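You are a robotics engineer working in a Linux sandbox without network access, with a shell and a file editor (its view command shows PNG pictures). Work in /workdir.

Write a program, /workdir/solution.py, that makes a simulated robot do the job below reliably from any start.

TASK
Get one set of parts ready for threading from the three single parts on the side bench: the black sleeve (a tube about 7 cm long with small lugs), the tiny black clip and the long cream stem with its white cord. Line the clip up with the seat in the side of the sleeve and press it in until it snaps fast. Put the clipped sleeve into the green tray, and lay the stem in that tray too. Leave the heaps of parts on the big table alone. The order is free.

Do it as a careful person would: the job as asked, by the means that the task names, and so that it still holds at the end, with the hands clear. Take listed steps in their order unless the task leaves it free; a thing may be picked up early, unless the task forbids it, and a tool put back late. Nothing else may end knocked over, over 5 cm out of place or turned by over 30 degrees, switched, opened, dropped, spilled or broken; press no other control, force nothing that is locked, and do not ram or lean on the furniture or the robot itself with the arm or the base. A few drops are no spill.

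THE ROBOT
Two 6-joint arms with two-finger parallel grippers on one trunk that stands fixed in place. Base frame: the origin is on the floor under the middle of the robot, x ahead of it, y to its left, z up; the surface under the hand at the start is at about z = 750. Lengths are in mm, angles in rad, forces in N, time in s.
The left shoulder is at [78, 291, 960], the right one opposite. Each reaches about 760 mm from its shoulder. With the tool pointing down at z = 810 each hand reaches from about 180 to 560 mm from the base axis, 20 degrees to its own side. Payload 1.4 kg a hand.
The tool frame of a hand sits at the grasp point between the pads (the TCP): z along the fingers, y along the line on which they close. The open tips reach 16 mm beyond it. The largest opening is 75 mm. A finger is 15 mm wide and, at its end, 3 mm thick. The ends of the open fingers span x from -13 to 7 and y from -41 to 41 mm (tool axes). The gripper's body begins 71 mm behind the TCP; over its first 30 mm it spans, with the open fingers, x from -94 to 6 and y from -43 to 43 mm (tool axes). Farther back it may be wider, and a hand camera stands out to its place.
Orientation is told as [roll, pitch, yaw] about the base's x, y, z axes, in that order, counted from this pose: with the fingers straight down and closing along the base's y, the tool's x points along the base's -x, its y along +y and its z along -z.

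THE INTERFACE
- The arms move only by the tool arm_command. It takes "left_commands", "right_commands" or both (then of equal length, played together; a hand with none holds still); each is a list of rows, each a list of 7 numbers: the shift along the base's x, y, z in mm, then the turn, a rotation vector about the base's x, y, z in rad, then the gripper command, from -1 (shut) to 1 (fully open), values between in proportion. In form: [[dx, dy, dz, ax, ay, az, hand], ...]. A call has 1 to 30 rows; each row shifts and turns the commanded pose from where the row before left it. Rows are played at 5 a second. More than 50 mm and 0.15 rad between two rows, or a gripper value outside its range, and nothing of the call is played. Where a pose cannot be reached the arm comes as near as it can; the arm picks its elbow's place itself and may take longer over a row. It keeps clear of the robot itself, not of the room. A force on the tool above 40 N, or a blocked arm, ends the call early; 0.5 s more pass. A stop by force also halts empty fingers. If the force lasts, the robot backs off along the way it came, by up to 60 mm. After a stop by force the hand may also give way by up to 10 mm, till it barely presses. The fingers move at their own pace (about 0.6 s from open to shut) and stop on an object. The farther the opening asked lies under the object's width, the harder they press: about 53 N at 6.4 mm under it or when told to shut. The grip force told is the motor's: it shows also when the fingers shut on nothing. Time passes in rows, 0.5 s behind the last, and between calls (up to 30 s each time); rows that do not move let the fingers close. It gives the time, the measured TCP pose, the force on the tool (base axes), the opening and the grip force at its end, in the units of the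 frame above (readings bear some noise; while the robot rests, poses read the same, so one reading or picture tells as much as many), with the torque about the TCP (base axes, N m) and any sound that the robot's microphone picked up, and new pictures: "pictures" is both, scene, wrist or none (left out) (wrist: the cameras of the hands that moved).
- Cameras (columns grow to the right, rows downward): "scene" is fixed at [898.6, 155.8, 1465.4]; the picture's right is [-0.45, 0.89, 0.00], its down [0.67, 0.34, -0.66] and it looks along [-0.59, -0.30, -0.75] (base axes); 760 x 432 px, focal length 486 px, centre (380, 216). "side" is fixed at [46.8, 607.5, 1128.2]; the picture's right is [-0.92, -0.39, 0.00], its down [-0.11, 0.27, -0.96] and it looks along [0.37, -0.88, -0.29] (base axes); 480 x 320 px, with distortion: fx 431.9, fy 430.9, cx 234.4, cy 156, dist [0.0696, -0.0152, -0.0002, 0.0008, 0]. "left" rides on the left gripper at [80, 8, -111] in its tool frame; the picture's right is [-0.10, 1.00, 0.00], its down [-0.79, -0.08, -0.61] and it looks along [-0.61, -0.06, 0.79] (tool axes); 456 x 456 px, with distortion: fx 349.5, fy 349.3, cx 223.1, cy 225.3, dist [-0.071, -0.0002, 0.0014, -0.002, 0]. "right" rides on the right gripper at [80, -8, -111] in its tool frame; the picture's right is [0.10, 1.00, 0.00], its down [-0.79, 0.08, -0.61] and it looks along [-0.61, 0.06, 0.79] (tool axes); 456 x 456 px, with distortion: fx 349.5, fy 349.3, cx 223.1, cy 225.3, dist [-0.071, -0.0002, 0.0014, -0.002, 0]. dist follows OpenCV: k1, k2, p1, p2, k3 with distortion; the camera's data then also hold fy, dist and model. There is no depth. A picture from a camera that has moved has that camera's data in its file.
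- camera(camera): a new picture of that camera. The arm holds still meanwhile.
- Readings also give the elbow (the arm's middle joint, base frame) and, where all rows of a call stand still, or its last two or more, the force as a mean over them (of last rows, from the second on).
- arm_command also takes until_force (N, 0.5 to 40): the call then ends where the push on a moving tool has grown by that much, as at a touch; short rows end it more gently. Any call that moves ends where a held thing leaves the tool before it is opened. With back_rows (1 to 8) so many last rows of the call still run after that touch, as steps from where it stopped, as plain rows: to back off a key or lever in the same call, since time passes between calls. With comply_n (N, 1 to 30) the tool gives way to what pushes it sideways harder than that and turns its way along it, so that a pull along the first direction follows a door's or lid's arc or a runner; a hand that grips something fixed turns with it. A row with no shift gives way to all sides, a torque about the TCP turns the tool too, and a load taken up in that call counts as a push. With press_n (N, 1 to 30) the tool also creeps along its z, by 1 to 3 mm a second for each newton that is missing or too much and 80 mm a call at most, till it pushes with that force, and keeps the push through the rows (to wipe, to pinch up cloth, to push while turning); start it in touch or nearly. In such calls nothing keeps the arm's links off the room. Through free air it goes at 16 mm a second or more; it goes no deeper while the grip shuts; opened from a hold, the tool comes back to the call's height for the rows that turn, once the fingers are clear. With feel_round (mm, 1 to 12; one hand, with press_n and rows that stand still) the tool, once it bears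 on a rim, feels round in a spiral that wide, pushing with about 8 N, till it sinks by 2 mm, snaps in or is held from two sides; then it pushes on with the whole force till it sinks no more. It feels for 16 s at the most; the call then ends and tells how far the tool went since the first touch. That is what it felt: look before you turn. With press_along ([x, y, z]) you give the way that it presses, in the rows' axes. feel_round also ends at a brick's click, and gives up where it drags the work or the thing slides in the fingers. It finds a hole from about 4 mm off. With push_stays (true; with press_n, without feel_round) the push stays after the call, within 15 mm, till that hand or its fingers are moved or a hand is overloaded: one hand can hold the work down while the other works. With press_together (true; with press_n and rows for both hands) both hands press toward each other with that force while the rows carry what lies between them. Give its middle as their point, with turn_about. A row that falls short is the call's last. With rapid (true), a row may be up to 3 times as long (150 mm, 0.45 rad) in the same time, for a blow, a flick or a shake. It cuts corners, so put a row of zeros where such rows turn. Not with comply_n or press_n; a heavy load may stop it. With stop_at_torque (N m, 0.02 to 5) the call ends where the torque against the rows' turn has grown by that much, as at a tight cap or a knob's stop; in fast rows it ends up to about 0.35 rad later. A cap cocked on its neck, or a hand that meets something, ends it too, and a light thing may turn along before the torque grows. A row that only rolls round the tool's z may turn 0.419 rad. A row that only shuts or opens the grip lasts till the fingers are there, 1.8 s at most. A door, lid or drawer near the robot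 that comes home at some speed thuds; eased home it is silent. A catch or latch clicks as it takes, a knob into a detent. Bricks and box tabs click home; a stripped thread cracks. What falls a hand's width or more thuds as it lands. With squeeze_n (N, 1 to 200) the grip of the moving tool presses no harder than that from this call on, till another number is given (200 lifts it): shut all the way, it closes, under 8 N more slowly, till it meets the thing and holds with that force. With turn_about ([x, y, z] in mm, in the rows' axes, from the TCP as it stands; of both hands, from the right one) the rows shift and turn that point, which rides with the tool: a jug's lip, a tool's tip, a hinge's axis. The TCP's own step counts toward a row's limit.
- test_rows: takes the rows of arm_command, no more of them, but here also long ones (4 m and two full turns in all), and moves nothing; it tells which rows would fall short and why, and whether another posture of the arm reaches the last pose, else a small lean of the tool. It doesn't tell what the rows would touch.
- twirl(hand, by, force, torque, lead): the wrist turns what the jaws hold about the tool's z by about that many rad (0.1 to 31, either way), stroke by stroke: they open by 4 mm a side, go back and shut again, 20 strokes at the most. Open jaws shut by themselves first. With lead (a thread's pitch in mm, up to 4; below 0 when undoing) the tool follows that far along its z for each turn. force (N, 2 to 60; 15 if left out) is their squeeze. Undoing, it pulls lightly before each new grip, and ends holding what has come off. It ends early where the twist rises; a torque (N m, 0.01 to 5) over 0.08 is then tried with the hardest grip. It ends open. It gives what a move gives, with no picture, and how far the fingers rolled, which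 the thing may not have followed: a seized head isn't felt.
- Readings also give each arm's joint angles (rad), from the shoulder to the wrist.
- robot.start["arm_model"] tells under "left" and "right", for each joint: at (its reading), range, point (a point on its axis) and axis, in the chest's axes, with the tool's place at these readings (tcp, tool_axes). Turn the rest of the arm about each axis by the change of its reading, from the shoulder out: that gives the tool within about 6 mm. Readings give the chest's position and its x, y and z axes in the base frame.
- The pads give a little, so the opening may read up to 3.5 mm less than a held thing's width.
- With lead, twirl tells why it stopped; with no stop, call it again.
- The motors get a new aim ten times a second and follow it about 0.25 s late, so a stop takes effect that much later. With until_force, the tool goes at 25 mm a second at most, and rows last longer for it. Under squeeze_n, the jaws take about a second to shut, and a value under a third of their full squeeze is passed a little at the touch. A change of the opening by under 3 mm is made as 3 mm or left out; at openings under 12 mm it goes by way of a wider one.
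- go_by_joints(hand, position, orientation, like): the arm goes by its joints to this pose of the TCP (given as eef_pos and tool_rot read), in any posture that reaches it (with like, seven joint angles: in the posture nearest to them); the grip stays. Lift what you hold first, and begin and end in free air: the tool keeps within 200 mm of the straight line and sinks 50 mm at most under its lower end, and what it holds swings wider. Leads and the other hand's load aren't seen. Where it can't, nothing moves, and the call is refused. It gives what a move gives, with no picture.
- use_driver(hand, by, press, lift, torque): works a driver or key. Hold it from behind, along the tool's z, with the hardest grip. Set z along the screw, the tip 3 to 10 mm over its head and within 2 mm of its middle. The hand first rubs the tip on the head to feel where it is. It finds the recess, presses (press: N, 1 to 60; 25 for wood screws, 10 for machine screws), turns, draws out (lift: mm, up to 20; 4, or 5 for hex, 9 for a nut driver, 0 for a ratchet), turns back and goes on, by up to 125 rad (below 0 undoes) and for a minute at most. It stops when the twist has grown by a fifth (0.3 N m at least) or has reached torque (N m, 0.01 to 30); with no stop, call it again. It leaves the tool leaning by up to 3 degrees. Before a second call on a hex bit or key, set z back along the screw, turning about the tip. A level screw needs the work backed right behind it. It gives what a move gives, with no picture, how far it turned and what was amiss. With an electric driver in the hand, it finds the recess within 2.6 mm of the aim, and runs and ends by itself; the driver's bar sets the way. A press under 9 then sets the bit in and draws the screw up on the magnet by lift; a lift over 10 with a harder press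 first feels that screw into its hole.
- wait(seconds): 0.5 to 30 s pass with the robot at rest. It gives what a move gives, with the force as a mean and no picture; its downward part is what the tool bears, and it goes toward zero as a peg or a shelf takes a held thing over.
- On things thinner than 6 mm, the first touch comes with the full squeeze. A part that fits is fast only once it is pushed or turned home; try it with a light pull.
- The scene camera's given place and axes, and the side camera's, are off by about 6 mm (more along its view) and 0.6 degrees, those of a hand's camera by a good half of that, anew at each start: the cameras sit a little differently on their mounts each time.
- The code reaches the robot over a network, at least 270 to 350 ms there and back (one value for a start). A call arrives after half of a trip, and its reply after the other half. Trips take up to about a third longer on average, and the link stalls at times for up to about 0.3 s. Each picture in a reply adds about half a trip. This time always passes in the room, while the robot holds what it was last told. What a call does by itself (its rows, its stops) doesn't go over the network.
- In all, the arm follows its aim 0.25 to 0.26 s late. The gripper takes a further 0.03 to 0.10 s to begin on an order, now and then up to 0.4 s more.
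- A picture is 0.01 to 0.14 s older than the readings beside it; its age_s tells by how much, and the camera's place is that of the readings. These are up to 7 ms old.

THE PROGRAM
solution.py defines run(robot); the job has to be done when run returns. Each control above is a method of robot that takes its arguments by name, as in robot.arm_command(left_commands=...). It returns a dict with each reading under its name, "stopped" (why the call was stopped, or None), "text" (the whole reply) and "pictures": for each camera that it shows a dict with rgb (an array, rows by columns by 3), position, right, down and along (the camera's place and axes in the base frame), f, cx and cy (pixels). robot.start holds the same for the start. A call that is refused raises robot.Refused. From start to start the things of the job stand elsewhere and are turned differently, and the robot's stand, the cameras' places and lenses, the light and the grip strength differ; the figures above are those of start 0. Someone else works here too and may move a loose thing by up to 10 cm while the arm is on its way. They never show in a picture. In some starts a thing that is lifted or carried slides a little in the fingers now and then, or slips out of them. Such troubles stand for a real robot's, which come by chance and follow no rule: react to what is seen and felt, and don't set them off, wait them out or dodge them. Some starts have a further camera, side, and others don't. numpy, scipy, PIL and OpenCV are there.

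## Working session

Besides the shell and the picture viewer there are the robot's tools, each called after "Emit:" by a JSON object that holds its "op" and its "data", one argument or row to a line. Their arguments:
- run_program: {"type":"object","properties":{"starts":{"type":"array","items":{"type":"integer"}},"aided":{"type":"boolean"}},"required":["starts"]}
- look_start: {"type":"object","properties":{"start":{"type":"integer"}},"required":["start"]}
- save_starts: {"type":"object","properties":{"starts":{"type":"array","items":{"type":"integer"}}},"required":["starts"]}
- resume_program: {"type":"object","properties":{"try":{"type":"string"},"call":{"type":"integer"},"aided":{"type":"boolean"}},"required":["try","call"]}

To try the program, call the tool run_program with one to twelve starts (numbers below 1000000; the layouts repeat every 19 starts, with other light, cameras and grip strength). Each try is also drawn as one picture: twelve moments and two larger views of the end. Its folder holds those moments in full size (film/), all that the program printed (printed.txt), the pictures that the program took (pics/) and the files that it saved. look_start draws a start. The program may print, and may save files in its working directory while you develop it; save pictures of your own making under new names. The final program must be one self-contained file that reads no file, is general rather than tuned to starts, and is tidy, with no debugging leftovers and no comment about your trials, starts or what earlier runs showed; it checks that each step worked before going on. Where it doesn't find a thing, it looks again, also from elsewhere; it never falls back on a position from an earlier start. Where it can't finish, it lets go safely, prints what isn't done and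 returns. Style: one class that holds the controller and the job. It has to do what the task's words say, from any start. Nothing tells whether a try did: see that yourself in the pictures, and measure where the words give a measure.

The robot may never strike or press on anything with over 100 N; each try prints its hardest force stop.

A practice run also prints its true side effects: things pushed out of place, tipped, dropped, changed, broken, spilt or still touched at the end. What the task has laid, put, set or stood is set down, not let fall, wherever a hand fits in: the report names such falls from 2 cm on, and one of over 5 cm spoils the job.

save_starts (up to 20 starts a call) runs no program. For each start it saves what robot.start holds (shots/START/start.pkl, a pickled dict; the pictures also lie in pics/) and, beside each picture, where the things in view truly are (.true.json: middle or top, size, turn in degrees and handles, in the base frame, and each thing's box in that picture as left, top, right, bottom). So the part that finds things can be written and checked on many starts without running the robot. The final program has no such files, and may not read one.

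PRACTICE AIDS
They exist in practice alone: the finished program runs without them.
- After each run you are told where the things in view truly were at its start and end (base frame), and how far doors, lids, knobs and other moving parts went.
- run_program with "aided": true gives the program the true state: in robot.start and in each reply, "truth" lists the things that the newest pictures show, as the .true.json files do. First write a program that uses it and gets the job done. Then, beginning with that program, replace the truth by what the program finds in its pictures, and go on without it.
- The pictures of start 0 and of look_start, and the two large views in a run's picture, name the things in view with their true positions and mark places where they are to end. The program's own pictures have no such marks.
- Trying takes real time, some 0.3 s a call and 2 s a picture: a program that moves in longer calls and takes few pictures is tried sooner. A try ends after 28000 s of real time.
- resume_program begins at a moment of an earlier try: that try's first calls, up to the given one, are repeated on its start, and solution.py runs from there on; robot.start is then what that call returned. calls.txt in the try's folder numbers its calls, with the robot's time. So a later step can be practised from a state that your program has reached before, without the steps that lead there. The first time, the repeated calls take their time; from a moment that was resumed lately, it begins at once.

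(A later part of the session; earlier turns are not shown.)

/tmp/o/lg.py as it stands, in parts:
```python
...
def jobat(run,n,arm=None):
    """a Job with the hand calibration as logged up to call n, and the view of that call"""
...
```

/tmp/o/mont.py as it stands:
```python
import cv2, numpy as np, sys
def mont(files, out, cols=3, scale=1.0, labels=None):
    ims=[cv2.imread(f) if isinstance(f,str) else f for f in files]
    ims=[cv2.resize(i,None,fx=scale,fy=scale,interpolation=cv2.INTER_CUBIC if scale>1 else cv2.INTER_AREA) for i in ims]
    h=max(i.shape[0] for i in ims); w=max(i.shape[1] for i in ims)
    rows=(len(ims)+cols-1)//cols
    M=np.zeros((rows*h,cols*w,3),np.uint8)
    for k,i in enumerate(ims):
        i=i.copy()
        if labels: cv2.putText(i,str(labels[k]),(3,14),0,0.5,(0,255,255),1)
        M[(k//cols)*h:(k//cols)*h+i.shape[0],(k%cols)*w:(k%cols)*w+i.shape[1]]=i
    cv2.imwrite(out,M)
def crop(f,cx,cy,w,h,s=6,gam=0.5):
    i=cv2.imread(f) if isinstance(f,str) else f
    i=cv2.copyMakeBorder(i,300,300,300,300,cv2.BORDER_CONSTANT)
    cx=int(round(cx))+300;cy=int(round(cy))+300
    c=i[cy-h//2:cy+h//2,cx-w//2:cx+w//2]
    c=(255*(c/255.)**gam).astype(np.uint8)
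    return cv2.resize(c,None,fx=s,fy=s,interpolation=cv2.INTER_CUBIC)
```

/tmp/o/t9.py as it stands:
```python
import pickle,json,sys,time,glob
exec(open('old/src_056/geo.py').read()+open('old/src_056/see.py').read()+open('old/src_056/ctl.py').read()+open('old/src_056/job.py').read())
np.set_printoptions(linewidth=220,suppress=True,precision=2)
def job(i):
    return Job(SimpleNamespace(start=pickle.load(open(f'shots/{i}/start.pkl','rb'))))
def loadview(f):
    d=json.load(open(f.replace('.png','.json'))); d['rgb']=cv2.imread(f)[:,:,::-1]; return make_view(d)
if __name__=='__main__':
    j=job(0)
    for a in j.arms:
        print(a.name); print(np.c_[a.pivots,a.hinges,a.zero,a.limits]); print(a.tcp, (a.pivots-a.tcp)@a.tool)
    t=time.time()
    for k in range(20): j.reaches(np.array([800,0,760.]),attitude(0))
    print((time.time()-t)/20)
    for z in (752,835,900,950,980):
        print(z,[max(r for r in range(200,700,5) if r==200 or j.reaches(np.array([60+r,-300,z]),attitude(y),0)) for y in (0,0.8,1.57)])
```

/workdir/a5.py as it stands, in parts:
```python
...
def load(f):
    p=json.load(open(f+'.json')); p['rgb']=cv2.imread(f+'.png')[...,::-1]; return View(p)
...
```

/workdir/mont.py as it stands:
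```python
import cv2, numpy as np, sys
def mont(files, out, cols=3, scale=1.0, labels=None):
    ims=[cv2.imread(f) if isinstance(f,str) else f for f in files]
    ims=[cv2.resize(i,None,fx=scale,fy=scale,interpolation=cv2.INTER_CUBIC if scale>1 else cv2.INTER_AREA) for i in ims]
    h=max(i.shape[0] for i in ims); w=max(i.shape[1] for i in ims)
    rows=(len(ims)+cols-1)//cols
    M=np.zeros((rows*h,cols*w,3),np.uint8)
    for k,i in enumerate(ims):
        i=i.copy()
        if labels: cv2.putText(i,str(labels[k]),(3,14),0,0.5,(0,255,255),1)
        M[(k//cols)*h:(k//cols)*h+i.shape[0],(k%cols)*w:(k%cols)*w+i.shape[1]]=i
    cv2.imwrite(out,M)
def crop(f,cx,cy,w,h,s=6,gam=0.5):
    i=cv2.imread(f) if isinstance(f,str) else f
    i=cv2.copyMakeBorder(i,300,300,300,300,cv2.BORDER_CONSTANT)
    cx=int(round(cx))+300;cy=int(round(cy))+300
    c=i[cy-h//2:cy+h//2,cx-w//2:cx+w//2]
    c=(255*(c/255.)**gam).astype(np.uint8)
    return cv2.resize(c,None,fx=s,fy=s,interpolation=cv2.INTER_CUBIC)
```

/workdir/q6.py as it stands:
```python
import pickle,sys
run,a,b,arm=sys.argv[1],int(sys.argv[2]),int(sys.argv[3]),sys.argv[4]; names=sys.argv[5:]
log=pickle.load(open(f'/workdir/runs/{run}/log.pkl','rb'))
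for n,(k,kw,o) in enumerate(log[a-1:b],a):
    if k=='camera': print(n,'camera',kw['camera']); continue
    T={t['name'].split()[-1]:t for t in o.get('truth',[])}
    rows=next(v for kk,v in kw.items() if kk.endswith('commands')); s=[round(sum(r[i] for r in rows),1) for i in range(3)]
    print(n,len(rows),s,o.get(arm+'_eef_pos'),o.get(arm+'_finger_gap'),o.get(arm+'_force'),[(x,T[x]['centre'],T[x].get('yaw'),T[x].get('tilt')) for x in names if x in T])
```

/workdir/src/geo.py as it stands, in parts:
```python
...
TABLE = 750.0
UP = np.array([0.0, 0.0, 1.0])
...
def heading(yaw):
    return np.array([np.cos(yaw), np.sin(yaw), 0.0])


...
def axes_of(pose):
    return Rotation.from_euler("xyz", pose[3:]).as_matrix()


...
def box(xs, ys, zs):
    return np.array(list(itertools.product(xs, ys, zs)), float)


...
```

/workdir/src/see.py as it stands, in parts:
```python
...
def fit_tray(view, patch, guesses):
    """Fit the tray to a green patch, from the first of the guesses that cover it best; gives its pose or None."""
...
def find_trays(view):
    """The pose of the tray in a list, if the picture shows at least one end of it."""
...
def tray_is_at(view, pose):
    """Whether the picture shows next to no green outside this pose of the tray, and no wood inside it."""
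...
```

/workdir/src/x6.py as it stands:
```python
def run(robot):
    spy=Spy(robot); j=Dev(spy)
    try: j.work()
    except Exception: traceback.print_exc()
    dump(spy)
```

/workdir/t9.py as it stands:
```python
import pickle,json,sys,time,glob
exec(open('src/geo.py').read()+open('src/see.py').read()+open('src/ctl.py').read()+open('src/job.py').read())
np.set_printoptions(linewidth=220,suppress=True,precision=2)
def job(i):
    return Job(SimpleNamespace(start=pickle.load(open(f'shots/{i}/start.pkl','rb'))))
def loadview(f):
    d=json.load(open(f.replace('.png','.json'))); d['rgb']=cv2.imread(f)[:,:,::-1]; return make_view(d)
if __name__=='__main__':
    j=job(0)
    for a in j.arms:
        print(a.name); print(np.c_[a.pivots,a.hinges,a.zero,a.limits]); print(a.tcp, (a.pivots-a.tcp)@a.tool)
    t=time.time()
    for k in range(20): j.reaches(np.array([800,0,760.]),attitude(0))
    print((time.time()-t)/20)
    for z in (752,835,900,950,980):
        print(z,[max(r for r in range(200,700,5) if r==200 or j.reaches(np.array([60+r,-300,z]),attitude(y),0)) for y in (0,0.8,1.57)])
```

Emit:
{"op": "run_program", "data": {
  "starts": [249,250,251,252,253,254,255,256,257,258,259,260],
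  "aided": true
}}

```text
start 249: the program ran to its end; ended at 312 s after 201 calls; force stops 0; side effects: none; picture: runs/070_start249/film.png
truly, at the start (base frame, mm): spare black sleeve middle [418.0, 144.0, 758.0], turned -70.0 degrees; green tray middle [525.0, -123.0, 776.0], turned 2.0 degrees; spare stem middle [389.0, -24.0, 754.0], turned 10.0 degrees; loose clip middle [280.0, 120.0, 752.0], turned 180.0 degrees; stem's tied cord middle [289.0, -141.0, 752.0]
truly, at the end (base frame, mm): spare black sleeve middle [549.0, -59.0, 762.0], turned -88.0 degrees; green tray middle [520.0, -129.0, 772.0], turned 2.0 degrees; spare stem middle [489.0, -140.0, 759.0], turned 90.0 degrees; stem's tied cord middle [541.0, -213.0, 756.0]; white tip middle [488.0, -26.0, 757.0], turned to -1.2 degrees (shut 0.0, open 90.0)
truly, parts that move: white tip turns from 0 (shut) to 90 (open) degrees: -1.2 at the start, -86.8 to -1.2 on the way, -1.2 at the end
  [164] heard: snap
Done.

start 250: the program ran to its end; ended at 319 s after 207 calls; force stops 2, the hardest at 47 N; side effects: none; picture: runs/070_start250/film.png
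truly, at the start (base frame, mm): spare black sleeve middle [334.0, 154.0, 758.0], turned 30.0 degrees; green tray middle [525.0, -123.0, 776.0], turned 2.0 degrees; spare stem middle [389.0, -24.0, 754.0], turned 10.0 degrees; stem's tied cord middle [289.0, -141.0, 752.0]; loose clip middle [280.0, 120.0, 752.0], turned 180.0 degrees
truly, at the end (base frame, mm): spare black sleeve middle [525.0, -59.0, 762.0], turned -44.0 degrees; green tray middle [520.0, -128.0, 772.0], turned 1.0 degrees; spare stem middle [429.0, 14.0, 798.0], turned 53.0 degrees; stem's tied cord middle [409.0, -97.0, 779.0]; loose clip middle [527.0, -60.0, 771.0], turned 137.0 degrees
truly, parts that move: white tip turns from 0 (shut) to 90 (open) degrees: -1.2 at the start, -82.4 to -1.2 on the way, -82.4 at the end
 [136] stops so far: 2, the hardest at 47 N
  [138] stops so far: 2, the hardest at 47 N
  [139] stops so far: 2, the hardest at 47 N
  [141] stops so far: 2, the hardest at 47 N
  [142] stops so far: 2, the hardest at 47 N
  [144] stops so far: 2, the hardest at 47 N
  [145] stops so far: 2, the hardest at 47 N
  [147] stops so far: 2, the hardest at 47 N
  [148] stops so far: 2, the hardest at 47 N
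  [150] stops so far: 2, the hardest at 47 N
  [151] stops so far: 2, the hardest at 47 N
  [153] stops so far: 2, the hardest at 47 N
  [154] stops so far: 2, the hardest at 47 N
  [155] stops so far: 2, the hardest at 47 N
  [156] stops so far: 2, the hardest at 47 N
  [157] stops so far: 2, the hardest at 47 N
  [158] stops so far: 2, the hardest at 47 N
  [160] stops so far: 2, the hardest at 47 N
  [161] stops so far: 2, the hardest at 47 N
  [163] stops so far: 2, the hardest at 47 N
  [164] stops so far: 2, the hardest at 47 N
  [166] stops so far: 2, the hardest at 47 N
  [167] stops so far: 2, the hardest at 47 N
  [168] heard: snap
  [168] stops so far: 2, the hardest at 47 N
  [169] stops so far: 2, the hardest at 47 N
  [170] stops so far: 2, the hardest at 47 N
  [171] stops so far: 2, the hardest at 47 N
  [172] stops so far: 2, the hardest at 47 N
  [175] stops so far: 2, the hardest at 47 N
  [176] stops so far: 2, the hardest at 47 N
  [177] stops so far: 2, the hardest at 47 N
  [179] stops so far: 2, the hardest at 47 N
  [180] stops so far: 2, the hardest at 47 N
  [181] stops so far: 2, the hardest at 47 N
  [182] stops so far: 2, the hardest at 47 N
  [184] stops so far: 2, the hardest at 47 N
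  [185] stops so far: 2, the hardest at 47 N
  [186] stops so far: 2, the hardest at 47 N
  [187] stops so far: 2, the hardest at 47 N
  [188] stops so far: 2, the hardest at 47 N
  [189] stops so far: 2, the hardest at 47 N
  [190] stops so far: 2, the hardest at 47 N
  [191] stops so far: 2, the hardest at 47 N
  [192] stops so far: 2, the hardest at 47 N
  [193] stops so far: 2, the hardest at 47 N
  [196] stops so far: 2, the hardest at 47 N
  [197] stops so far: 2, the hardest at 47 N
  [198] stops so far: 2, the hardest at 47 N
  [199] stops so far: 2, the hardest at 47 N
  [200] stops so far: 2, the hardest at 47 N
  [201] stops so far: 2, the hardest at 47 N
  [202] stops so far: 2, the hardest at 47 N
  [203] stops so far: 2, the hardest at 47 N
  [205] stops so far: 2, the hardest at 47 N
  [206] stops so far: 2, the hardest at 47 N
Done.

start 251: the program ran to its end; ended at 403 s after 251 calls; force stops 0; side effects: none; picture: runs/070_start251/film.png
truly, at the start (base frame, mm): spare black sleeve middle [432.0, 133.0, 758.0], turned 14.0 degrees; green tray middle [575.0, -123.0, 776.0], turned 2.0 degrees; spare stem middle [439.0, -24.0, 754.0], turned 10.0 degrees; stem's tied cord middle [339.0, -141.0, 752.0]; loose clip middle [330.0, 120.0, 752.0], turned 180.0 degrees
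truly, at the end (base frame, mm): spare black sleeve middle [627.0, -156.0, 762.0], turned 90.0 degrees; green tray middle [572.0, -200.0, 772.0], turned 1.0 degrees; spare stem middle [540.0, -193.0, 759.0], turned 89.0 degrees; stem's tied cord middle [586.0, -279.0, 756.0]
truly, parts that move: white tip turns from 0 (shut) to 90 (open) degrees: -0.9 at the start, -80.8 to -0.9 on the way, -1.2 at the end
  [5] MOVED tray [575.0, -123.0, 776.0] [579.0, -181.0, 776.0]
Setback: the tray has been moved.
   at [13]
  [175] heard: snap
Done.

start 252: the program ran to its end; ended at 332 s after 212 calls; force stops 0; side effects: none; picture: runs/070_start252/film.png
truly, at the start (base frame, mm): spare black sleeve middle [394.0, 142.0, 758.0], turned -62.0 degrees; green tray middle [525.0, -173.0, 776.0], turned 2.0 degrees; spare stem middle [389.0, -74.0, 754.0], turned 10.0 degrees; stem's tied cord middle [289.0, -191.0, 752.0]; loose clip middle [280.0, 70.0, 752.0], turned 180.0 degrees
truly, at the end (base frame, mm): spare black sleeve middle [578.0, -108.0, 762.0], turned -91.0 degrees; green tray middle [523.0, -173.0, 772.0], turned 2.0 degrees; spare stem middle [499.0, -185.0, 758.0], turned 93.0 degrees; stem's tied cord middle [486.0, -281.0, 755.0]; white tip middle [496.0, -71.0, 757.0], turned to 11.2 degrees (shut 0.0, open 90.0); loose clip middle [578.0, -110.0, 771.0], turned 88.0 degrees
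truly, parts that move: white tip turns from 0 (shut) to 90 (open) degrees: -1.2 at the start, -81.2 to 11.2 on the way, 11.2 at the end
  [161] heard: snap
Setback: the sleeve is out of reach.
   at [176]
Done.

start 253: the program ran to its end; ended at 309 s after 201 calls; force stops 0; side effects: none; picture: runs/070_start253/film.png
truly, at the start (base frame, mm): spare black sleeve middle [256.0, -53.0, 758.0], turned 83.0 degrees; green tray middle [520.0, -176.0, 776.0], turned 3.0 degrees; spare stem middle [383.0, -77.0, 754.0], turned 7.0 degrees; loose clip middle [280.0, 70.0, 752.0], turned 180.0 degrees; stem's tied cord middle [246.0, -161.0, 760.0]
truly, at the end (base frame, mm): spare black sleeve middle [574.0, -183.0, 762.0], turned -86.0 degrees; green tray middle [529.0, -171.0, 772.0], turned 4.0 degrees; spare stem middle [507.0, -150.0, 758.0], turned 95.0 degrees; stem's tied cord middle [571.0, -250.0, 755.0]; loose clip middle [574.0, -185.0, 771.0], turned -87.0 degrees; white tip middle [489.0, -39.0, 757.0], turned to 34.1 degrees (shut 0.0, open 90.0)
truly, parts that move: white tip turns from 0 (shut) to 90 (open) degrees: 0.6 at the start, 0.5 to 34.1 on the way, 34.1 at the end
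  [158] heard: snap
Done.

start 254: the program ran to its end; ended at 445 s after 270 calls; force stops 0; side effects: none; picture: runs/070_start254/film.png
truly, at the start (base frame, mm): spare black sleeve middle [367.0, -20.0, 758.0], turned -142.0 degrees; green tray middle [623.0, 125.0, 776.0], turned 92.0 degrees; spare stem middle [524.0, -11.0, 754.0], turned 100.0 degrees; loose clip middle [380.0, -120.0, 752.0], turned -90.0 degrees; stem's tied cord middle [641.0, -111.0, 752.0]
truly, at the end (base frame, mm): spare black sleeve middle [575.0, 100.0, 762.0], turned 3.0 degrees; green tray middle [632.0, 126.0, 772.0], turned 93.0 degrees; spare stem middle [627.0, 157.0, 759.0], turned -176.0 degrees; white tip middle [513.0, 150.0, 757.0], turned to -1.2 degrees (shut 0.0, open 90.0)
truly, parts that move: white tip turns from 0 (shut) to 90 (open) degrees: -1.2 at the start, -70.1 to -1.1 on the way, -1.2 at the end
  [20] stopped in row 2 (left hand): the held thing left the tool; the commanded pose is now the measured one
Setback: stopped in row 2 (left hand): the held thing left the tool; the commanded pose is now the measured one.
   at [20]
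Setback: the fingers would not settle at the clip.
   at [156]
  [229] heard: snap
Done.

start 255: the program ran to its end; ended at 313 s after 202 calls; force stops 0; side effects: none; picture: runs/070_start255/film.png
truly, at the start (base frame, mm): spare black sleeve middle [400.0, 204.0, 758.0], turned 168.0 degrees; green tray middle [575.0, -73.0, 776.0], turned 2.0 degrees; spare stem middle [439.0, 26.0, 754.0], turned 10.0 degrees; loose clip middle [330.0, 170.0, 752.0], turned 180.0 degrees; stem's tied cord middle [339.0, -91.0, 752.0]
truly, at the end (base frame, mm): spare black sleeve middle [633.0, -27.0, 763.0], turned 94.0 degrees; green tray middle [577.0, -79.0, 772.0], turned 1.0 degrees; spare stem middle [550.0, -81.0, 759.0], turned 90.0 degrees
truly, parts that move: white tip turns from 0 (shut) to 90 (open) degrees: -1.2 at the start, -85.5 to -0.7 on the way, -1.2 at the end
  [164] heard: snap
  [195] MOVED clip [619.0, -26.0, 775.0] [638.0, -24.0, 770.0]
Done.

start 256: the program ran to its end; ended at 302 s after 195 calls; force stops 0; side effects: none; picture: runs/070_start256/film.png
truly, at the start (base frame, mm): spare black sleeve middle [288.0, -89.0, 758.0], turned -64.0 degrees; green tray middle [575.0, -223.0, 776.0], turned 2.0 degrees; spare stem middle [439.0, -124.0, 754.0], turned 10.0 degrees; loose clip middle [330.0, 20.0, 752.0], turned 180.0 degrees; stem's tied cord middle [339.0, -241.0, 752.0]
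truly, at the end (base frame, mm): spare black sleeve middle [598.0, -315.0, 762.0], turned -89.0 degrees; green tray middle [572.0, -233.0, 772.0], turned 1.0 degrees; spare stem middle [545.0, -258.0, 759.0], turned -89.0 degrees; stem's tied cord middle [531.0, -181.0, 756.0]; loose clip middle [598.0, -317.0, 771.0], turned -88.0 degrees
truly, parts that move: white tip turns from 0 (shut) to 90 (open) degrees: -1.2 at the start, -81.9 to -0.2 on the way, -1.2 at the end
  [157] heard: snap
Done.

start 257: the program ran to its end; ended at 343 s after 217 calls; force stops 0; side effects: none; picture: runs/070_start257/film.png
truly, at the start (base frame, mm): spare black sleeve middle [265.0, -5.0, 758.0], turned 52.0 degrees; green tray middle [525.0, -173.0, 776.0], turned 2.0 degrees; spare stem middle [389.0, -74.0, 754.0], turned 10.0 degrees; loose clip middle [280.0, 70.0, 752.0], turned 180.0 degrees; stem's tied cord middle [289.0, -191.0, 752.0]
truly, at the end (base frame, mm): spare black sleeve middle [550.0, -212.0, 763.0], turned 89.0 degrees; green tray middle [525.0, -177.0, 772.0], turned 2.0 degrees; spare stem middle [496.0, -180.0, 759.0], turned 91.0 degrees; stem's tied cord middle [501.0, -263.0, 755.0]; loose clip middle [550.0, -210.0, 772.0], turned -90.0 degrees; white tip middle [494.0, -66.0, 757.0], turned to -1.2 degrees (shut 0.0, open 90.0)
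truly, parts that move: white tip turns from 0 (shut) to 90 (open) degrees: -1.2 at the start, -80.9 to -1.2 on the way, -1.2 at the end
  [181] heard: snap
Done.

start 258: the program ran to its end; ended at 304 s after 193 calls; force stops 0; side effects: none; picture: runs/070_start258/film.png
truly, at the start (base frame, mm): spare black sleeve middle [382.0, -16.0, 758.0], turned 28.0 degrees; green tray middle [623.0, 125.0, 776.0], turned 92.0 degrees; spare stem middle [524.0, -11.0, 754.0], turned 100.0 degrees; loose clip middle [380.0, -120.0, 752.0], turned -90.0 degrees; stem's tied cord middle [641.0, -111.0, 752.0]
truly, at the end (base frame, mm): spare black sleeve middle [556.0, 112.0, 762.0], turned 2.0 degrees; green tray middle [627.0, 133.0, 772.0], turned 92.0 degrees; spare stem middle [633.0, 164.0, 759.0], turned -177.0 degrees; white tip middle [519.0, 159.0, 757.0], turned to -1.2 degrees (shut 0.0, open 90.0); loose clip middle [558.0, 112.0, 771.0], turned -178.0 degrees
truly, parts that move: white tip turns from 0 (shut) to 90 (open) degrees: -1.1 at the start, -68.2 to -1.1 on the way, -1.2 at the end
  [150] heard: snap
Done.

start 259: the program ran to its end; ended at 308 s after 193 calls; force stops 0; side effects: none; picture: runs/070_start259/film.png
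truly, at the start (base frame, mm): spare black sleeve middle [420.0, 150.0, 758.0], turned 7.0 degrees; green tray middle [575.0, -73.0, 776.0], turned 2.0 degrees; spare stem middle [439.0, 26.0, 754.0], turned 10.0 degrees; stem's tied cord middle [339.0, -91.0, 752.0]; loose clip middle [330.0, 170.0, 752.0], turned 180.0 degrees
truly, at the end (base frame, mm): spare black sleeve middle [631.0, -10.0, 762.0], turned -91.0 degrees; green tray middle [573.0, -79.0, 772.0], turned 1.0 degrees; spare stem middle [534.0, -75.0, 759.0], turned 86.0 degrees; stem's tied cord middle [581.0, -154.0, 756.0]
truly, parts that move: white tip turns from 0 (shut) to 90 (open) degrees: -1.2 at the start, -88.8 to -1.2 on the way, -1.2 at the end
  [156] heard: snap
Done.

start 260: the program ran to its end; ended at 312 s after 201 calls; force stops 0; side effects: none; picture: runs/070_start260/film.png
truly, at the start (base frame, mm): spare black sleeve middle [384.0, 51.0, 758.0], turned -85.0 degrees; green tray middle [525.0, -173.0, 776.0], turned 2.0 degrees; spare stem middle [389.0, -74.0, 754.0], turned 10.0 degrees; stem's tied cord middle [289.0, -191.0, 752.0]; loose clip middle [280.0, 70.0, 752.0], turned 180.0 degrees
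truly, at the end (base frame, mm): spare black sleeve middle [551.0, -123.0, 762.0], turned -85.0 degrees; green tray middle [522.0, -170.0, 772.0], turned 2.0 degrees; spare stem middle [488.0, -179.0, 759.0], turned 91.0 degrees; stem's tied cord middle [535.0, -264.0, 755.0]; white tip middle [487.0, -65.0, 757.0], turned to -1.2 degrees (shut 0.0, open 90.0); loose clip middle [551.0, -125.0, 771.0], turned 94.0 degrees
truly, parts that move: white tip turns from 0 (shut) to 90 (open) degrees: -1.2 at the start, -77.9 to -1.2 on the way, -1.2 at the end
  [156] heard: snap
Done.
```

```bash
cd /workdir && grep -v "stops so far\|seat\|track\|push\|pick" runs/070_start250/more.txt | cut -c1-220 | head -48; python3 q6.py 070_start250 48 76 right stem | cut -c1-200
```

```text
[3] r search tray 0 [ 512.3 -132.1  748.2    0.     0.     1.6]
[3] r left the stem is not in the tray the clip is not fast in the sleeve the sleeve is not in the tray
[6] l search stem 1 [292.2 -63.  753.5   0.    0.    0.3]
[13] r hand [[ 3.13  1.44 -1.69] [ 0.39 -0.9  -3.22] [ 0.9  -0.74 -3.69]] [ 1.33 -0.65 -2.87] [ 1.89 -2.15 -2.07] 0.93
[16] r tray [ 0.  98.5 24.   0.   0. ] [17.1  0.4  0.   0.   0.  -0. ] [ -80. -120.    0.    0.    0.    0.]
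[23] r clasp tray 2.8 [ 428.5 -134.4  771.3]
[37] r search tray 0 [ 433.1 -251.1  747.8    0.     0.     1.6]
[37] r left the stem is not in the tray the tray is not back in its place the clip is not fast in the sleeve the sleeve is not in the tray
[38] r search stem 0 [279.6 -51.2 753.5   0.    0.    0.2]
[41] r stem [288.6 -45.5 753.5   0.    0.    0.2]
[41] r stem plan [50.  0. -3.  0.  0.] [ 405.4 -343.8  756.     0.     0.     1.6]
[49] r clasp stem 4.8 [339.8 -37.4 753.3]
[54] SETBACK the tray has been moved
  [59] stopped in row 1 (right hand): the force on the tool passed its limit at 47 N (the readings are from after the stop); the commanded pose is now the measured one
  [60] stopped in row 25 (right hand): the force on the tool passed its limit at 41 N (the readings are from after the stop); the commanded pose is now the measured one
  [64] MOVED stem [382.0, -31.0, 798.0] [364.0, -49.0, 798.0]
[65] r search tray 0 [ 411.8 -211.6  750.     0.     0.     1.4]
[65] r left the stem is not in the tray the tray is not back in its place the clip is not fast in the sleeve the sleeve is not in the tray
[66] SETBACK the stem already lies in the tray
[69] r search tray 0 [ 411.7 -211.5  750.2    0.     0.     1.4]
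[69] r left the tray is not back in its place the clip is not fast in the sleeve the sleeve is not in the tray
[74] r tray [ 0.  98.5 24.   0.   0. ] [15.3 -2.5  0.   0.   0.  -0. ] [100.6  79.4   0.    0.    0.    0.2]
[80] r clasp tray 2.8 [ 331.3 -198.   773.9]
[88] r search tray 0 [ 506.6 -135.5  748.4    0.     0.     1.6]
[88] r left the clip is not fast in the sleeve the sleeve is not in the tray
[89] r search clip 0 [269.6 114.2 752.5   0.    0.   -2.9]
[90] r search sleeve 0 [321.6 152.8 758.4   0.    0.   -2.6]
[96] l hand [[ 0.73  1.36 -6.79] [ 1.55  1.31 -2.38] [ 0.86  1.31 -4.28]] [ 0.23  1.68 -4.48] [-3.69 -2.01 -0.56] 0.94
[98] l recognise sleeve [339.4 148.3 758.2] [-0.8  0.  29.5] 1.75
[100] l recognise clip [275.9 107.2 752.5] [  0.    0.  220.5] 1.72
[104] l recognise clip [284.5 114.  752.5] [  0.   0. 184.] 1.58
[108] l recognise clip [280.9 109.5 752.5] [  0.   0. 178.] 2.13
[115] l table 752.05
[129] l clasp clip 6.4 [276.  107.2 754.2]
[131] l in hand -8.40 2.60 2.10 6.4 | true [-65.6  -3.7  18. ] dy147 t0,0 S334,154
[133] l recognise sleeve [338.2 148.9 758.3] [-1.8  0.  29.6] 1.71
[134] l in hand -8.40 2.60 2.10 6.4 | true [11.  19.1 33. ] dy179 t1,0 S334,154
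[155] l after open | true [ 2.2 -0.1 10. ] dy180 t0,0 S334,154
  [168] heard: snap
[170] l after press | true [ 2.2 -0.1  9. ] dy180 t0,0 S334,154
[173] l search tray 0 [ 506.6 -136.2  749.1    0.     0.     1.6]
[173] l left the sleeve is not in the tray
[174] l search sleeve 0 [321.6 152.  758.4   0.    0.   -2.6]
[178] l recognise sleeve [339.2 147.1 758.1] [-1.4  0.  29.4] 1.67
[178] l sleeve plan [-26.4   0.   -6.    0.5   0. ] [505.  -58.2 760.9   0.    0.    5.5]
[183] l recognise sleeve [339.6 144.  761.2] [-2.6  0.  29. ] 1.55
[189] l clasp sleeve 18. [320.4 128.5 758.3]
[195] l walls [10.8 -6.9  0.   0.   0.  -0. ]
48 1 [1.2, 1.5, 8.9] [342.7, -34.8, 767.2] 34.4 [-1.9, -0.9, 2.3] [('stem', [388.0, -25.0, 755.0], 10.0, 90)]
49 4 [0.0, 0.0, 0.0] [343.4, -33.2, 766.7] 4.8 [-2.1, -1.8, 2.1] [('stem', [388.0, -22.0, 755.0], 10.0, 90)]
50 5 [3.0, 4.4, 36.9] [340.9, -33.7, 789.3] 4.8 [-0.9, -1.7, -3.0] [('stem', [386.0, -24.0, 776.0], 10.0, 90)]
51 2 [-0.1, -0.9, 35.1] [343.0, -35.4, 824.5] 4.8 [3.0, 2.5, -2.6] [('stem', [388.0, -25.0, 812.0], 10.0, 90)]
52 7 [-3.2, -0.1, 134.4] [344.2, -35.4, 958.4] 4.8 [-3.2, -2.9, -3.3] [('stem', [390.0, -24.0, 951.0], 10.0, 92)]
53 15 [122.9, -71.8, 106.7] [464.1, -106.2, 1063.5] 4.8 [0.5, 1.3, -2.2] [('stem', [461.0, -56.0, 1060.0], 93.0, 70)]
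54 camera scene
55 16 [-121.4, 71.4, -214.6] [346.4, -35.2, 863.6] 4.8 [3.2, 3.1, 1.5] [('stem', [393.0, -25.0, 854.0], 10.0, 90)]
56 3 [-3.7, 0.4, -82.4] [344.8, -34.0, 810.0] 4.8 [-2.7, -2.6, 14.9] [('stem', [391.0, -25.0, 800.0], 10.0, 90)]
57 1 [-2.1, -0.8, -28.8] [344.5, -33.1, 809.2] 4.8 [-3.7, -5.4, 25.7] [('stem', [391.0, -25.0, 799.0], 10.0, 89)]
58 1 [-1.8, -1.7, -28.0] [342.1, -35.3, 803.5] 4.8 [-0.7, -1.6, 36.7] [('stem', [391.0, -25.0, 799.0], 10.0, 89)]
59 1 [0.6, 0.5, -22.3] [335.9, -41.8, 812.8] 4.8 [0.5, -0.3, 1.6] [('stem', [382.0, -33.0, 800.0], 10.0, 88)]
60 28 [-5.6, -0.7, -109.4] [335.6, -40.0, 808.8] 4.8 [-0.4, -1.2, 3.4] [('stem', [381.0, -31.0, 799.0], 9.0, 88)]
61 4 [0.0, 0.0, 0.0] [338.5, -37.7, 807.3] 30.0 [-1.1, -1.4, 2.5] [('stem', [382.0, -31.0, 798.0], 10.0, 90)]
62 2 [-2.7, 1.6, -40.8] [337.6, -36.9, 805.2] 30.0 [3.0, 0.9, 19.7] [('stem', [382.0, -31.0, 798.0], 10.0, 90)]
63 2 [0.0, 0.0, 43.6] [337.1, -36.7, 806.0] 30.0 [3.6, 2.8, 1.2] [('stem', [382.0, -31.0, 798.0], 10.0, 90)]
64 10 [-123.7, -261.2, 147.9] [214.5, -292.8, 950.2] 30.0 [3.1, 2.5, -0.3] [('stem', [364.0, -49.0, 798.0], 33.0, 90)]
65 camera scene
66 camera scene
67 2 [0.0, 0.0, 45.0] [214.0, -293.0, 995.0] 30.0 [-2.4, 0.8, -3.5] [('stem', [364.0, -49.0, 798.0], 33.0, 90)]
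68 2 [-0.6, -4.9, -41.1] [215.4, -296.9, 958.2] 30.0 [-0.2, -0.2, 1.4] [('stem', [364.0, -49.0, 798.0], 33.0, 90)]
69 camera scene
70 12 [96.3, 97.1, -109.3] [309.0, -205.2, 847.5] 30.0 [-5.3, -1.9, -0.8] [('stem', [364.0, -49.0, 798.0], 33.0, 90)]
71 1 [2.7, 5.4, 1.4] [314.1, -196.8, 847.5] 30.0 [4.4, 1.3, -0.3] [('stem', [364.0, -49.0, 798.0], 33.0, 90)]
72 4 [0.0, 0.0, 0.0] [312.8, -197.2, 846.3] 75.2 [1.6, 0.6, 0.1] [('stem', [364.0, -49.0, 798.0], 33.0, 90)]
73 camera right
74 camera scene
75 4 [0.0, 0.0, 0.0] [312.8, -197.2, 846.3] 44.8 [0.9, -1.0, -1.1] [('stem', [364.0, -49.0, 798.0], 33.0, 90)]
76 3 [14.1, 2.6, -24.6] [322.3, -193.6, 823.3] 44.8 [-2.1, -0.7, 1.3] [('stem', [364.0, -49.0, 798.0], 33.0, 90)]
```

View /workdir/runs/070_start250/film.png

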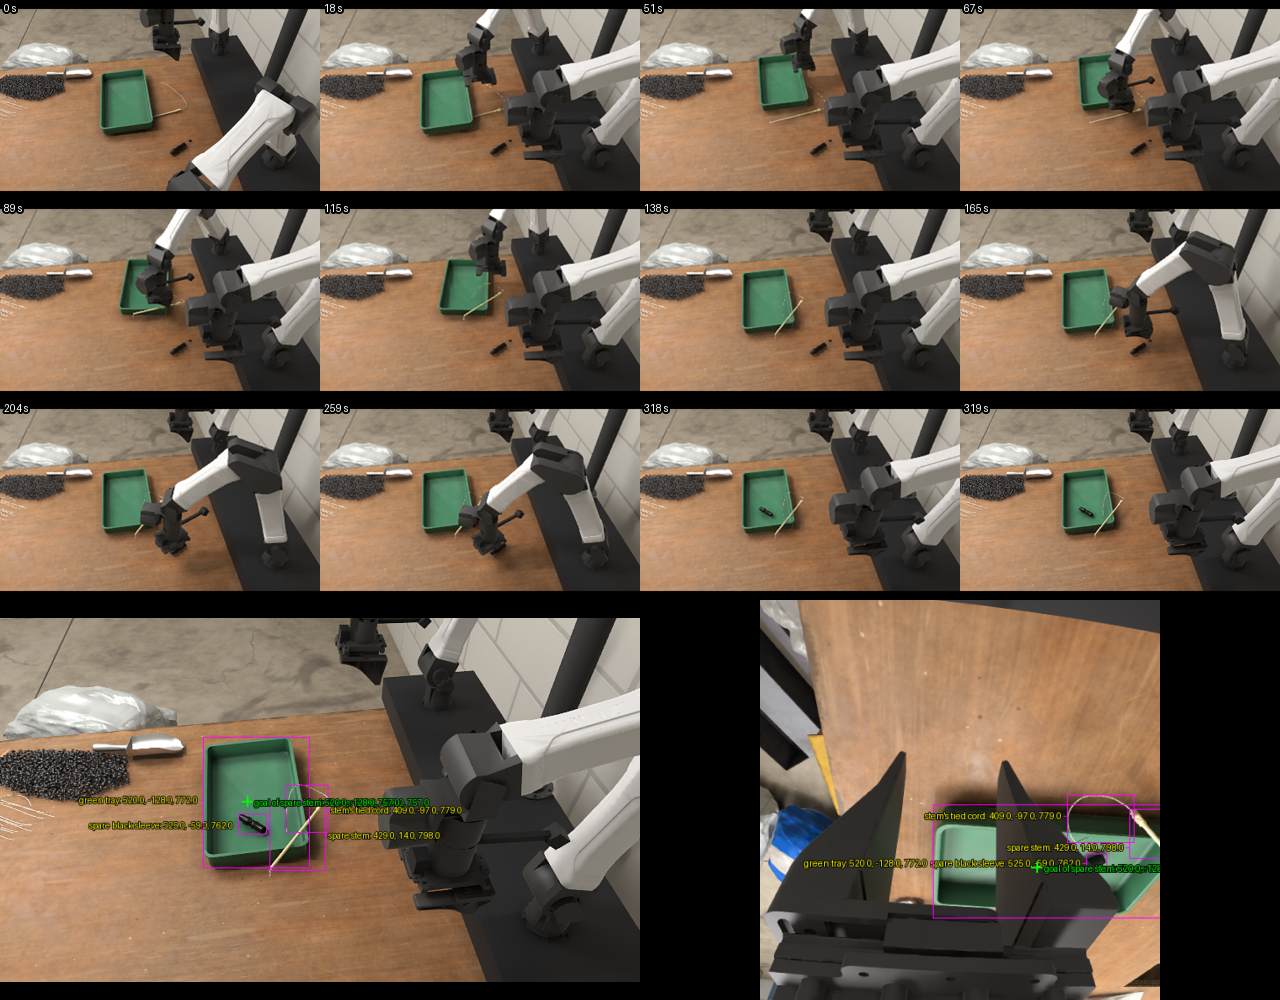

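```bash
cd /workdir && cat > t49.py <<'EOF'
"""lead after calls (right arm), and find_trays with the loaded arm over the tray"""
from lg import *
import re,os
from multiprocessing import Pool
def one(run):
    log=pickle.load(open(f'runs/{run}/log.pkl','rb')); L=open(f'runs/{run}/more.txt').read(); leads=[]; fits=[]
    rd=lambda o:np.array(o['right_eef_pos'])
    aim=rd(log[0][2]) if 'right_commands' not in log[0][1] else None
    for n,(k,kw,o) in enumerate(log,1):
        rows=kw.get('right_commands')
        if rows and aim is not None:
            aim=aim+np.sum(rows,0)[:3]
            if o['stopped'] or 'out of reach' in o['text']: aim=rd(o)
            leads.append((np.linalg.norm(aim-rd(o)),run,n,(aim-rd(o)).round(),o['right_force'][2],rows[0][6]))
    trays=[(int(m[1]),np.array(m[2].split(),float)) for m in re.finditer(r'\[(\d+)\] \w search tray 0 \[([^\]]*)\]',L)]
    for n,(k,kw,o) in enumerate(log,1):
        if k=='camera' and kw['camera']=='scene':
            prev=next((c for c in log[:n][::-1] if c[0]=='arm_command'),None)
            rows=prev and next(v for kk,v in prev[1].items() if kk.endswith('commands'))
            if rows and rows[-1][6]==-1:
                j,v=jobat(run,n); t=[t for m,t in trays if m<n][-1]; f=find_trays(v)
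                z=min(prev[2]['left_eef_pos'][2] if 'left_commands' in prev[1] else 9999,prev[2]['right_eef_pos'][2] if 'right_commands' in prev[1] else 9999)
                first=trays[0][1]
                fits.append((run,n,round(z),None if not f else (f[0]-t)[:2].round()))
    return leads,fits
if __name__=='__main__':
    runs=[r[5:] for r in sorted(glob.glob('runs/06[589]_*')+glob.glob('runs/070_*'))]
    R=Pool(2).map(one,runs); leads=sum((r[0] for r in R),[]); fits=sum((r[1] for r in R),[])
    free=[l for l in leads if l[4]<6]
    print(len(free),np.percentile([l[0] for l in free],[50,90,99,99.9,100]))
    for l in sorted(free,key=lambda l:-l[0])[:10]: print(l)
    print(len(fits),[f for f in fits if f[3] is None or np.linalg.norm(f[3])>10])
EOF
python3 t49.py | cut -c1-1500; grep -c "stowed stem False" runs/0[4-7]*/more.txt | grep -v ":0"; grep -l "already lies" runs/0[4-7]*/more.txt
```

```text
4226 [ 5.76 10.4  18.74 22.02 23.46]
(np.float64(23.45996589937847), '070_start251', 27, array([14.,  3., 19.]), -4.1, -1.0)
(np.float64(23.17994823117604), '070_start251', 28, array([14.,  3., 18.]), -5.2, -1.0)
(np.float64(23.077478198451402), '070_start255', 22, array([12.,  6., 19.]), -5.2, -1.0)
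(np.float64(22.11108319372891), '069_start237', 20, array([14.,  3., 17.]), -4.2, -1.0)
(np.float64(22.025893852463728), '070_start255', 21, array([11.,  5., 18.]), -4.9, -1.0)
(np.float64(21.99136194054374), '068_start248', 196, array([ 0.,  4., 22.]), -2.3, 0.067)
(np.float64(21.909358730916797), '069_start237', 21, array([14.,  4., 16.]), -3.4, -1.0)
(np.float64(21.84078753158857), '070_start259', 22, array([12.,  5., 17.]), -4.2, -1.0)
(np.float64(21.83895601900425), '069_start240', 23, array([13.,  5., 17.]), -4.8, -1.0)
(np.float64(21.59467526961224), '069_start240', 22, array([12.,  5., 17.]), -5.1, -1.0)
151 [('065_start182', 51, 1054, array([54., 68.])), ('065_start183', 204, 831, None), ('065_start196', 62, 788, array([-78.,  67.])), ('065_start196', 187, 823, None), ('065_start200', 73, 1069, array([ 80., -63.])), ('065_start200', 78, 784, array([69., 73.])), ('068_start211', 190, 826, array([ 6., 14.])), ('068_start229', 192, 829, None), ('069_start236', 58, 1071, array([ 69., -33.])), ('069_start236', 182, 827, array([99.,  3.])), ('069_start238', 61, 791, None), ('069_start286', 63, 790, array([-71.,  64.])), ('069_start286', 187, 829, None), ('070_start250', 54, 1064, array([-22.,  41.])), ('070_start251', 64, 1073, array([ -1., -10.])), ('070_start251', 237, 828, array([ -1., -11.]))]
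runs/041_start6/more.txt
runs/058_start165/more.txt
runs/070_start250/more.txt
```

```bash
cd /workdir && cat > t50.py <<'EOF'
"""re-finding a shifted tray with the loaded arm over it"""
from lg import *
import re,os
from multiprocessing import Pool
def refit(view, tray, reach):
    shifts = sorted(box(*[np.linspace(-reach, reach, 9)] * 2, (0,)) @ axes_of(tray).T, key=np.linalg.norm)
    return fit_tray(view, view.green, [tray + np.r_[shift, 0, 0, 0] for shift in shifts])
def one(run):
    rng=np.random.default_rng(int(run.split('start')[1]))
    log=pickle.load(open(f'runs/{run}/log.pkl','rb')); L=open(f'runs/{run}/more.txt').read(); fits=[]
    trays=[(int(m[1]),np.array(m[2].split(),float)) for m in re.finditer(r'\[(\d+)\] \w search tray 0 \[([^\]]*)\]',L)]
    for n,(k,kw,o) in enumerate(log,1):
        if k=='camera' and kw['camera']=='scene':
            prev=next((c for c in log[:n][::-1] if c[0]=='arm_command'),None)
            rows=prev and next(v for kk,v in prev[1].items() if kk.endswith('commands'))
            if rows and rows[-1][6]==-1:
                j,v=jobat(run,n); m,t=[(m,t) for m,t in trays if m<n][-1]
                t=find_trays(jobat(run,m)[1])[0]; v.eye=v.eye-(t[2]-TABLE)*UP; t[2]=TABLE
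                a=rng.uniform(0,7); d=np.r_[rng.uniform(50,100)*heading(a),0,0,rng.uniform(-.15,.15)]
                f=refit(v,t+d,108); ok=None
                if f is not None:
                    f[2]=TABLE; ok=tray_is_at(v,f)
                z=min(prev[2]['left_eef_pos'][2] if 'left_commands' in prev[1] else 9999,prev[2]['right_eef_pos'][2] if 'right_commands' in prev[1] else 9999)
                fits.append((run,n,round(z),None if f is None else (f-t)[[0,1,5]].round(2),ok,tray_is_at(v,t+d)))
    return fits
if __name__=='__main__':
    runs=[r[5:] for r in sorted(glob.glob('runs/06[589]_*')+glob.glob('runs/070_*'))]
    fits=sum(Pool(2).map(one,runs),[])
    print(len(fits),'unnoticed',sum(f[5] for f in fits))
    for f in fits:
        if f[3] is None or np.linalg.norm(f[3])>10 or not f[4] or f[5]: print(f)
EOF
time python3 t50.py | cut -c1-200
```

```text
151 unnoticed 0
('065_start182', 51, 1054, array([53.98, 67.31, -0.  ]), np.True_, np.False_)
('070_start250', 54, 1064, array([-21.99,  36.12,  -0.18]), np.True_, np.False_)
real	0m16.568s
user	0m31.928s
sys	0m0.638s
```

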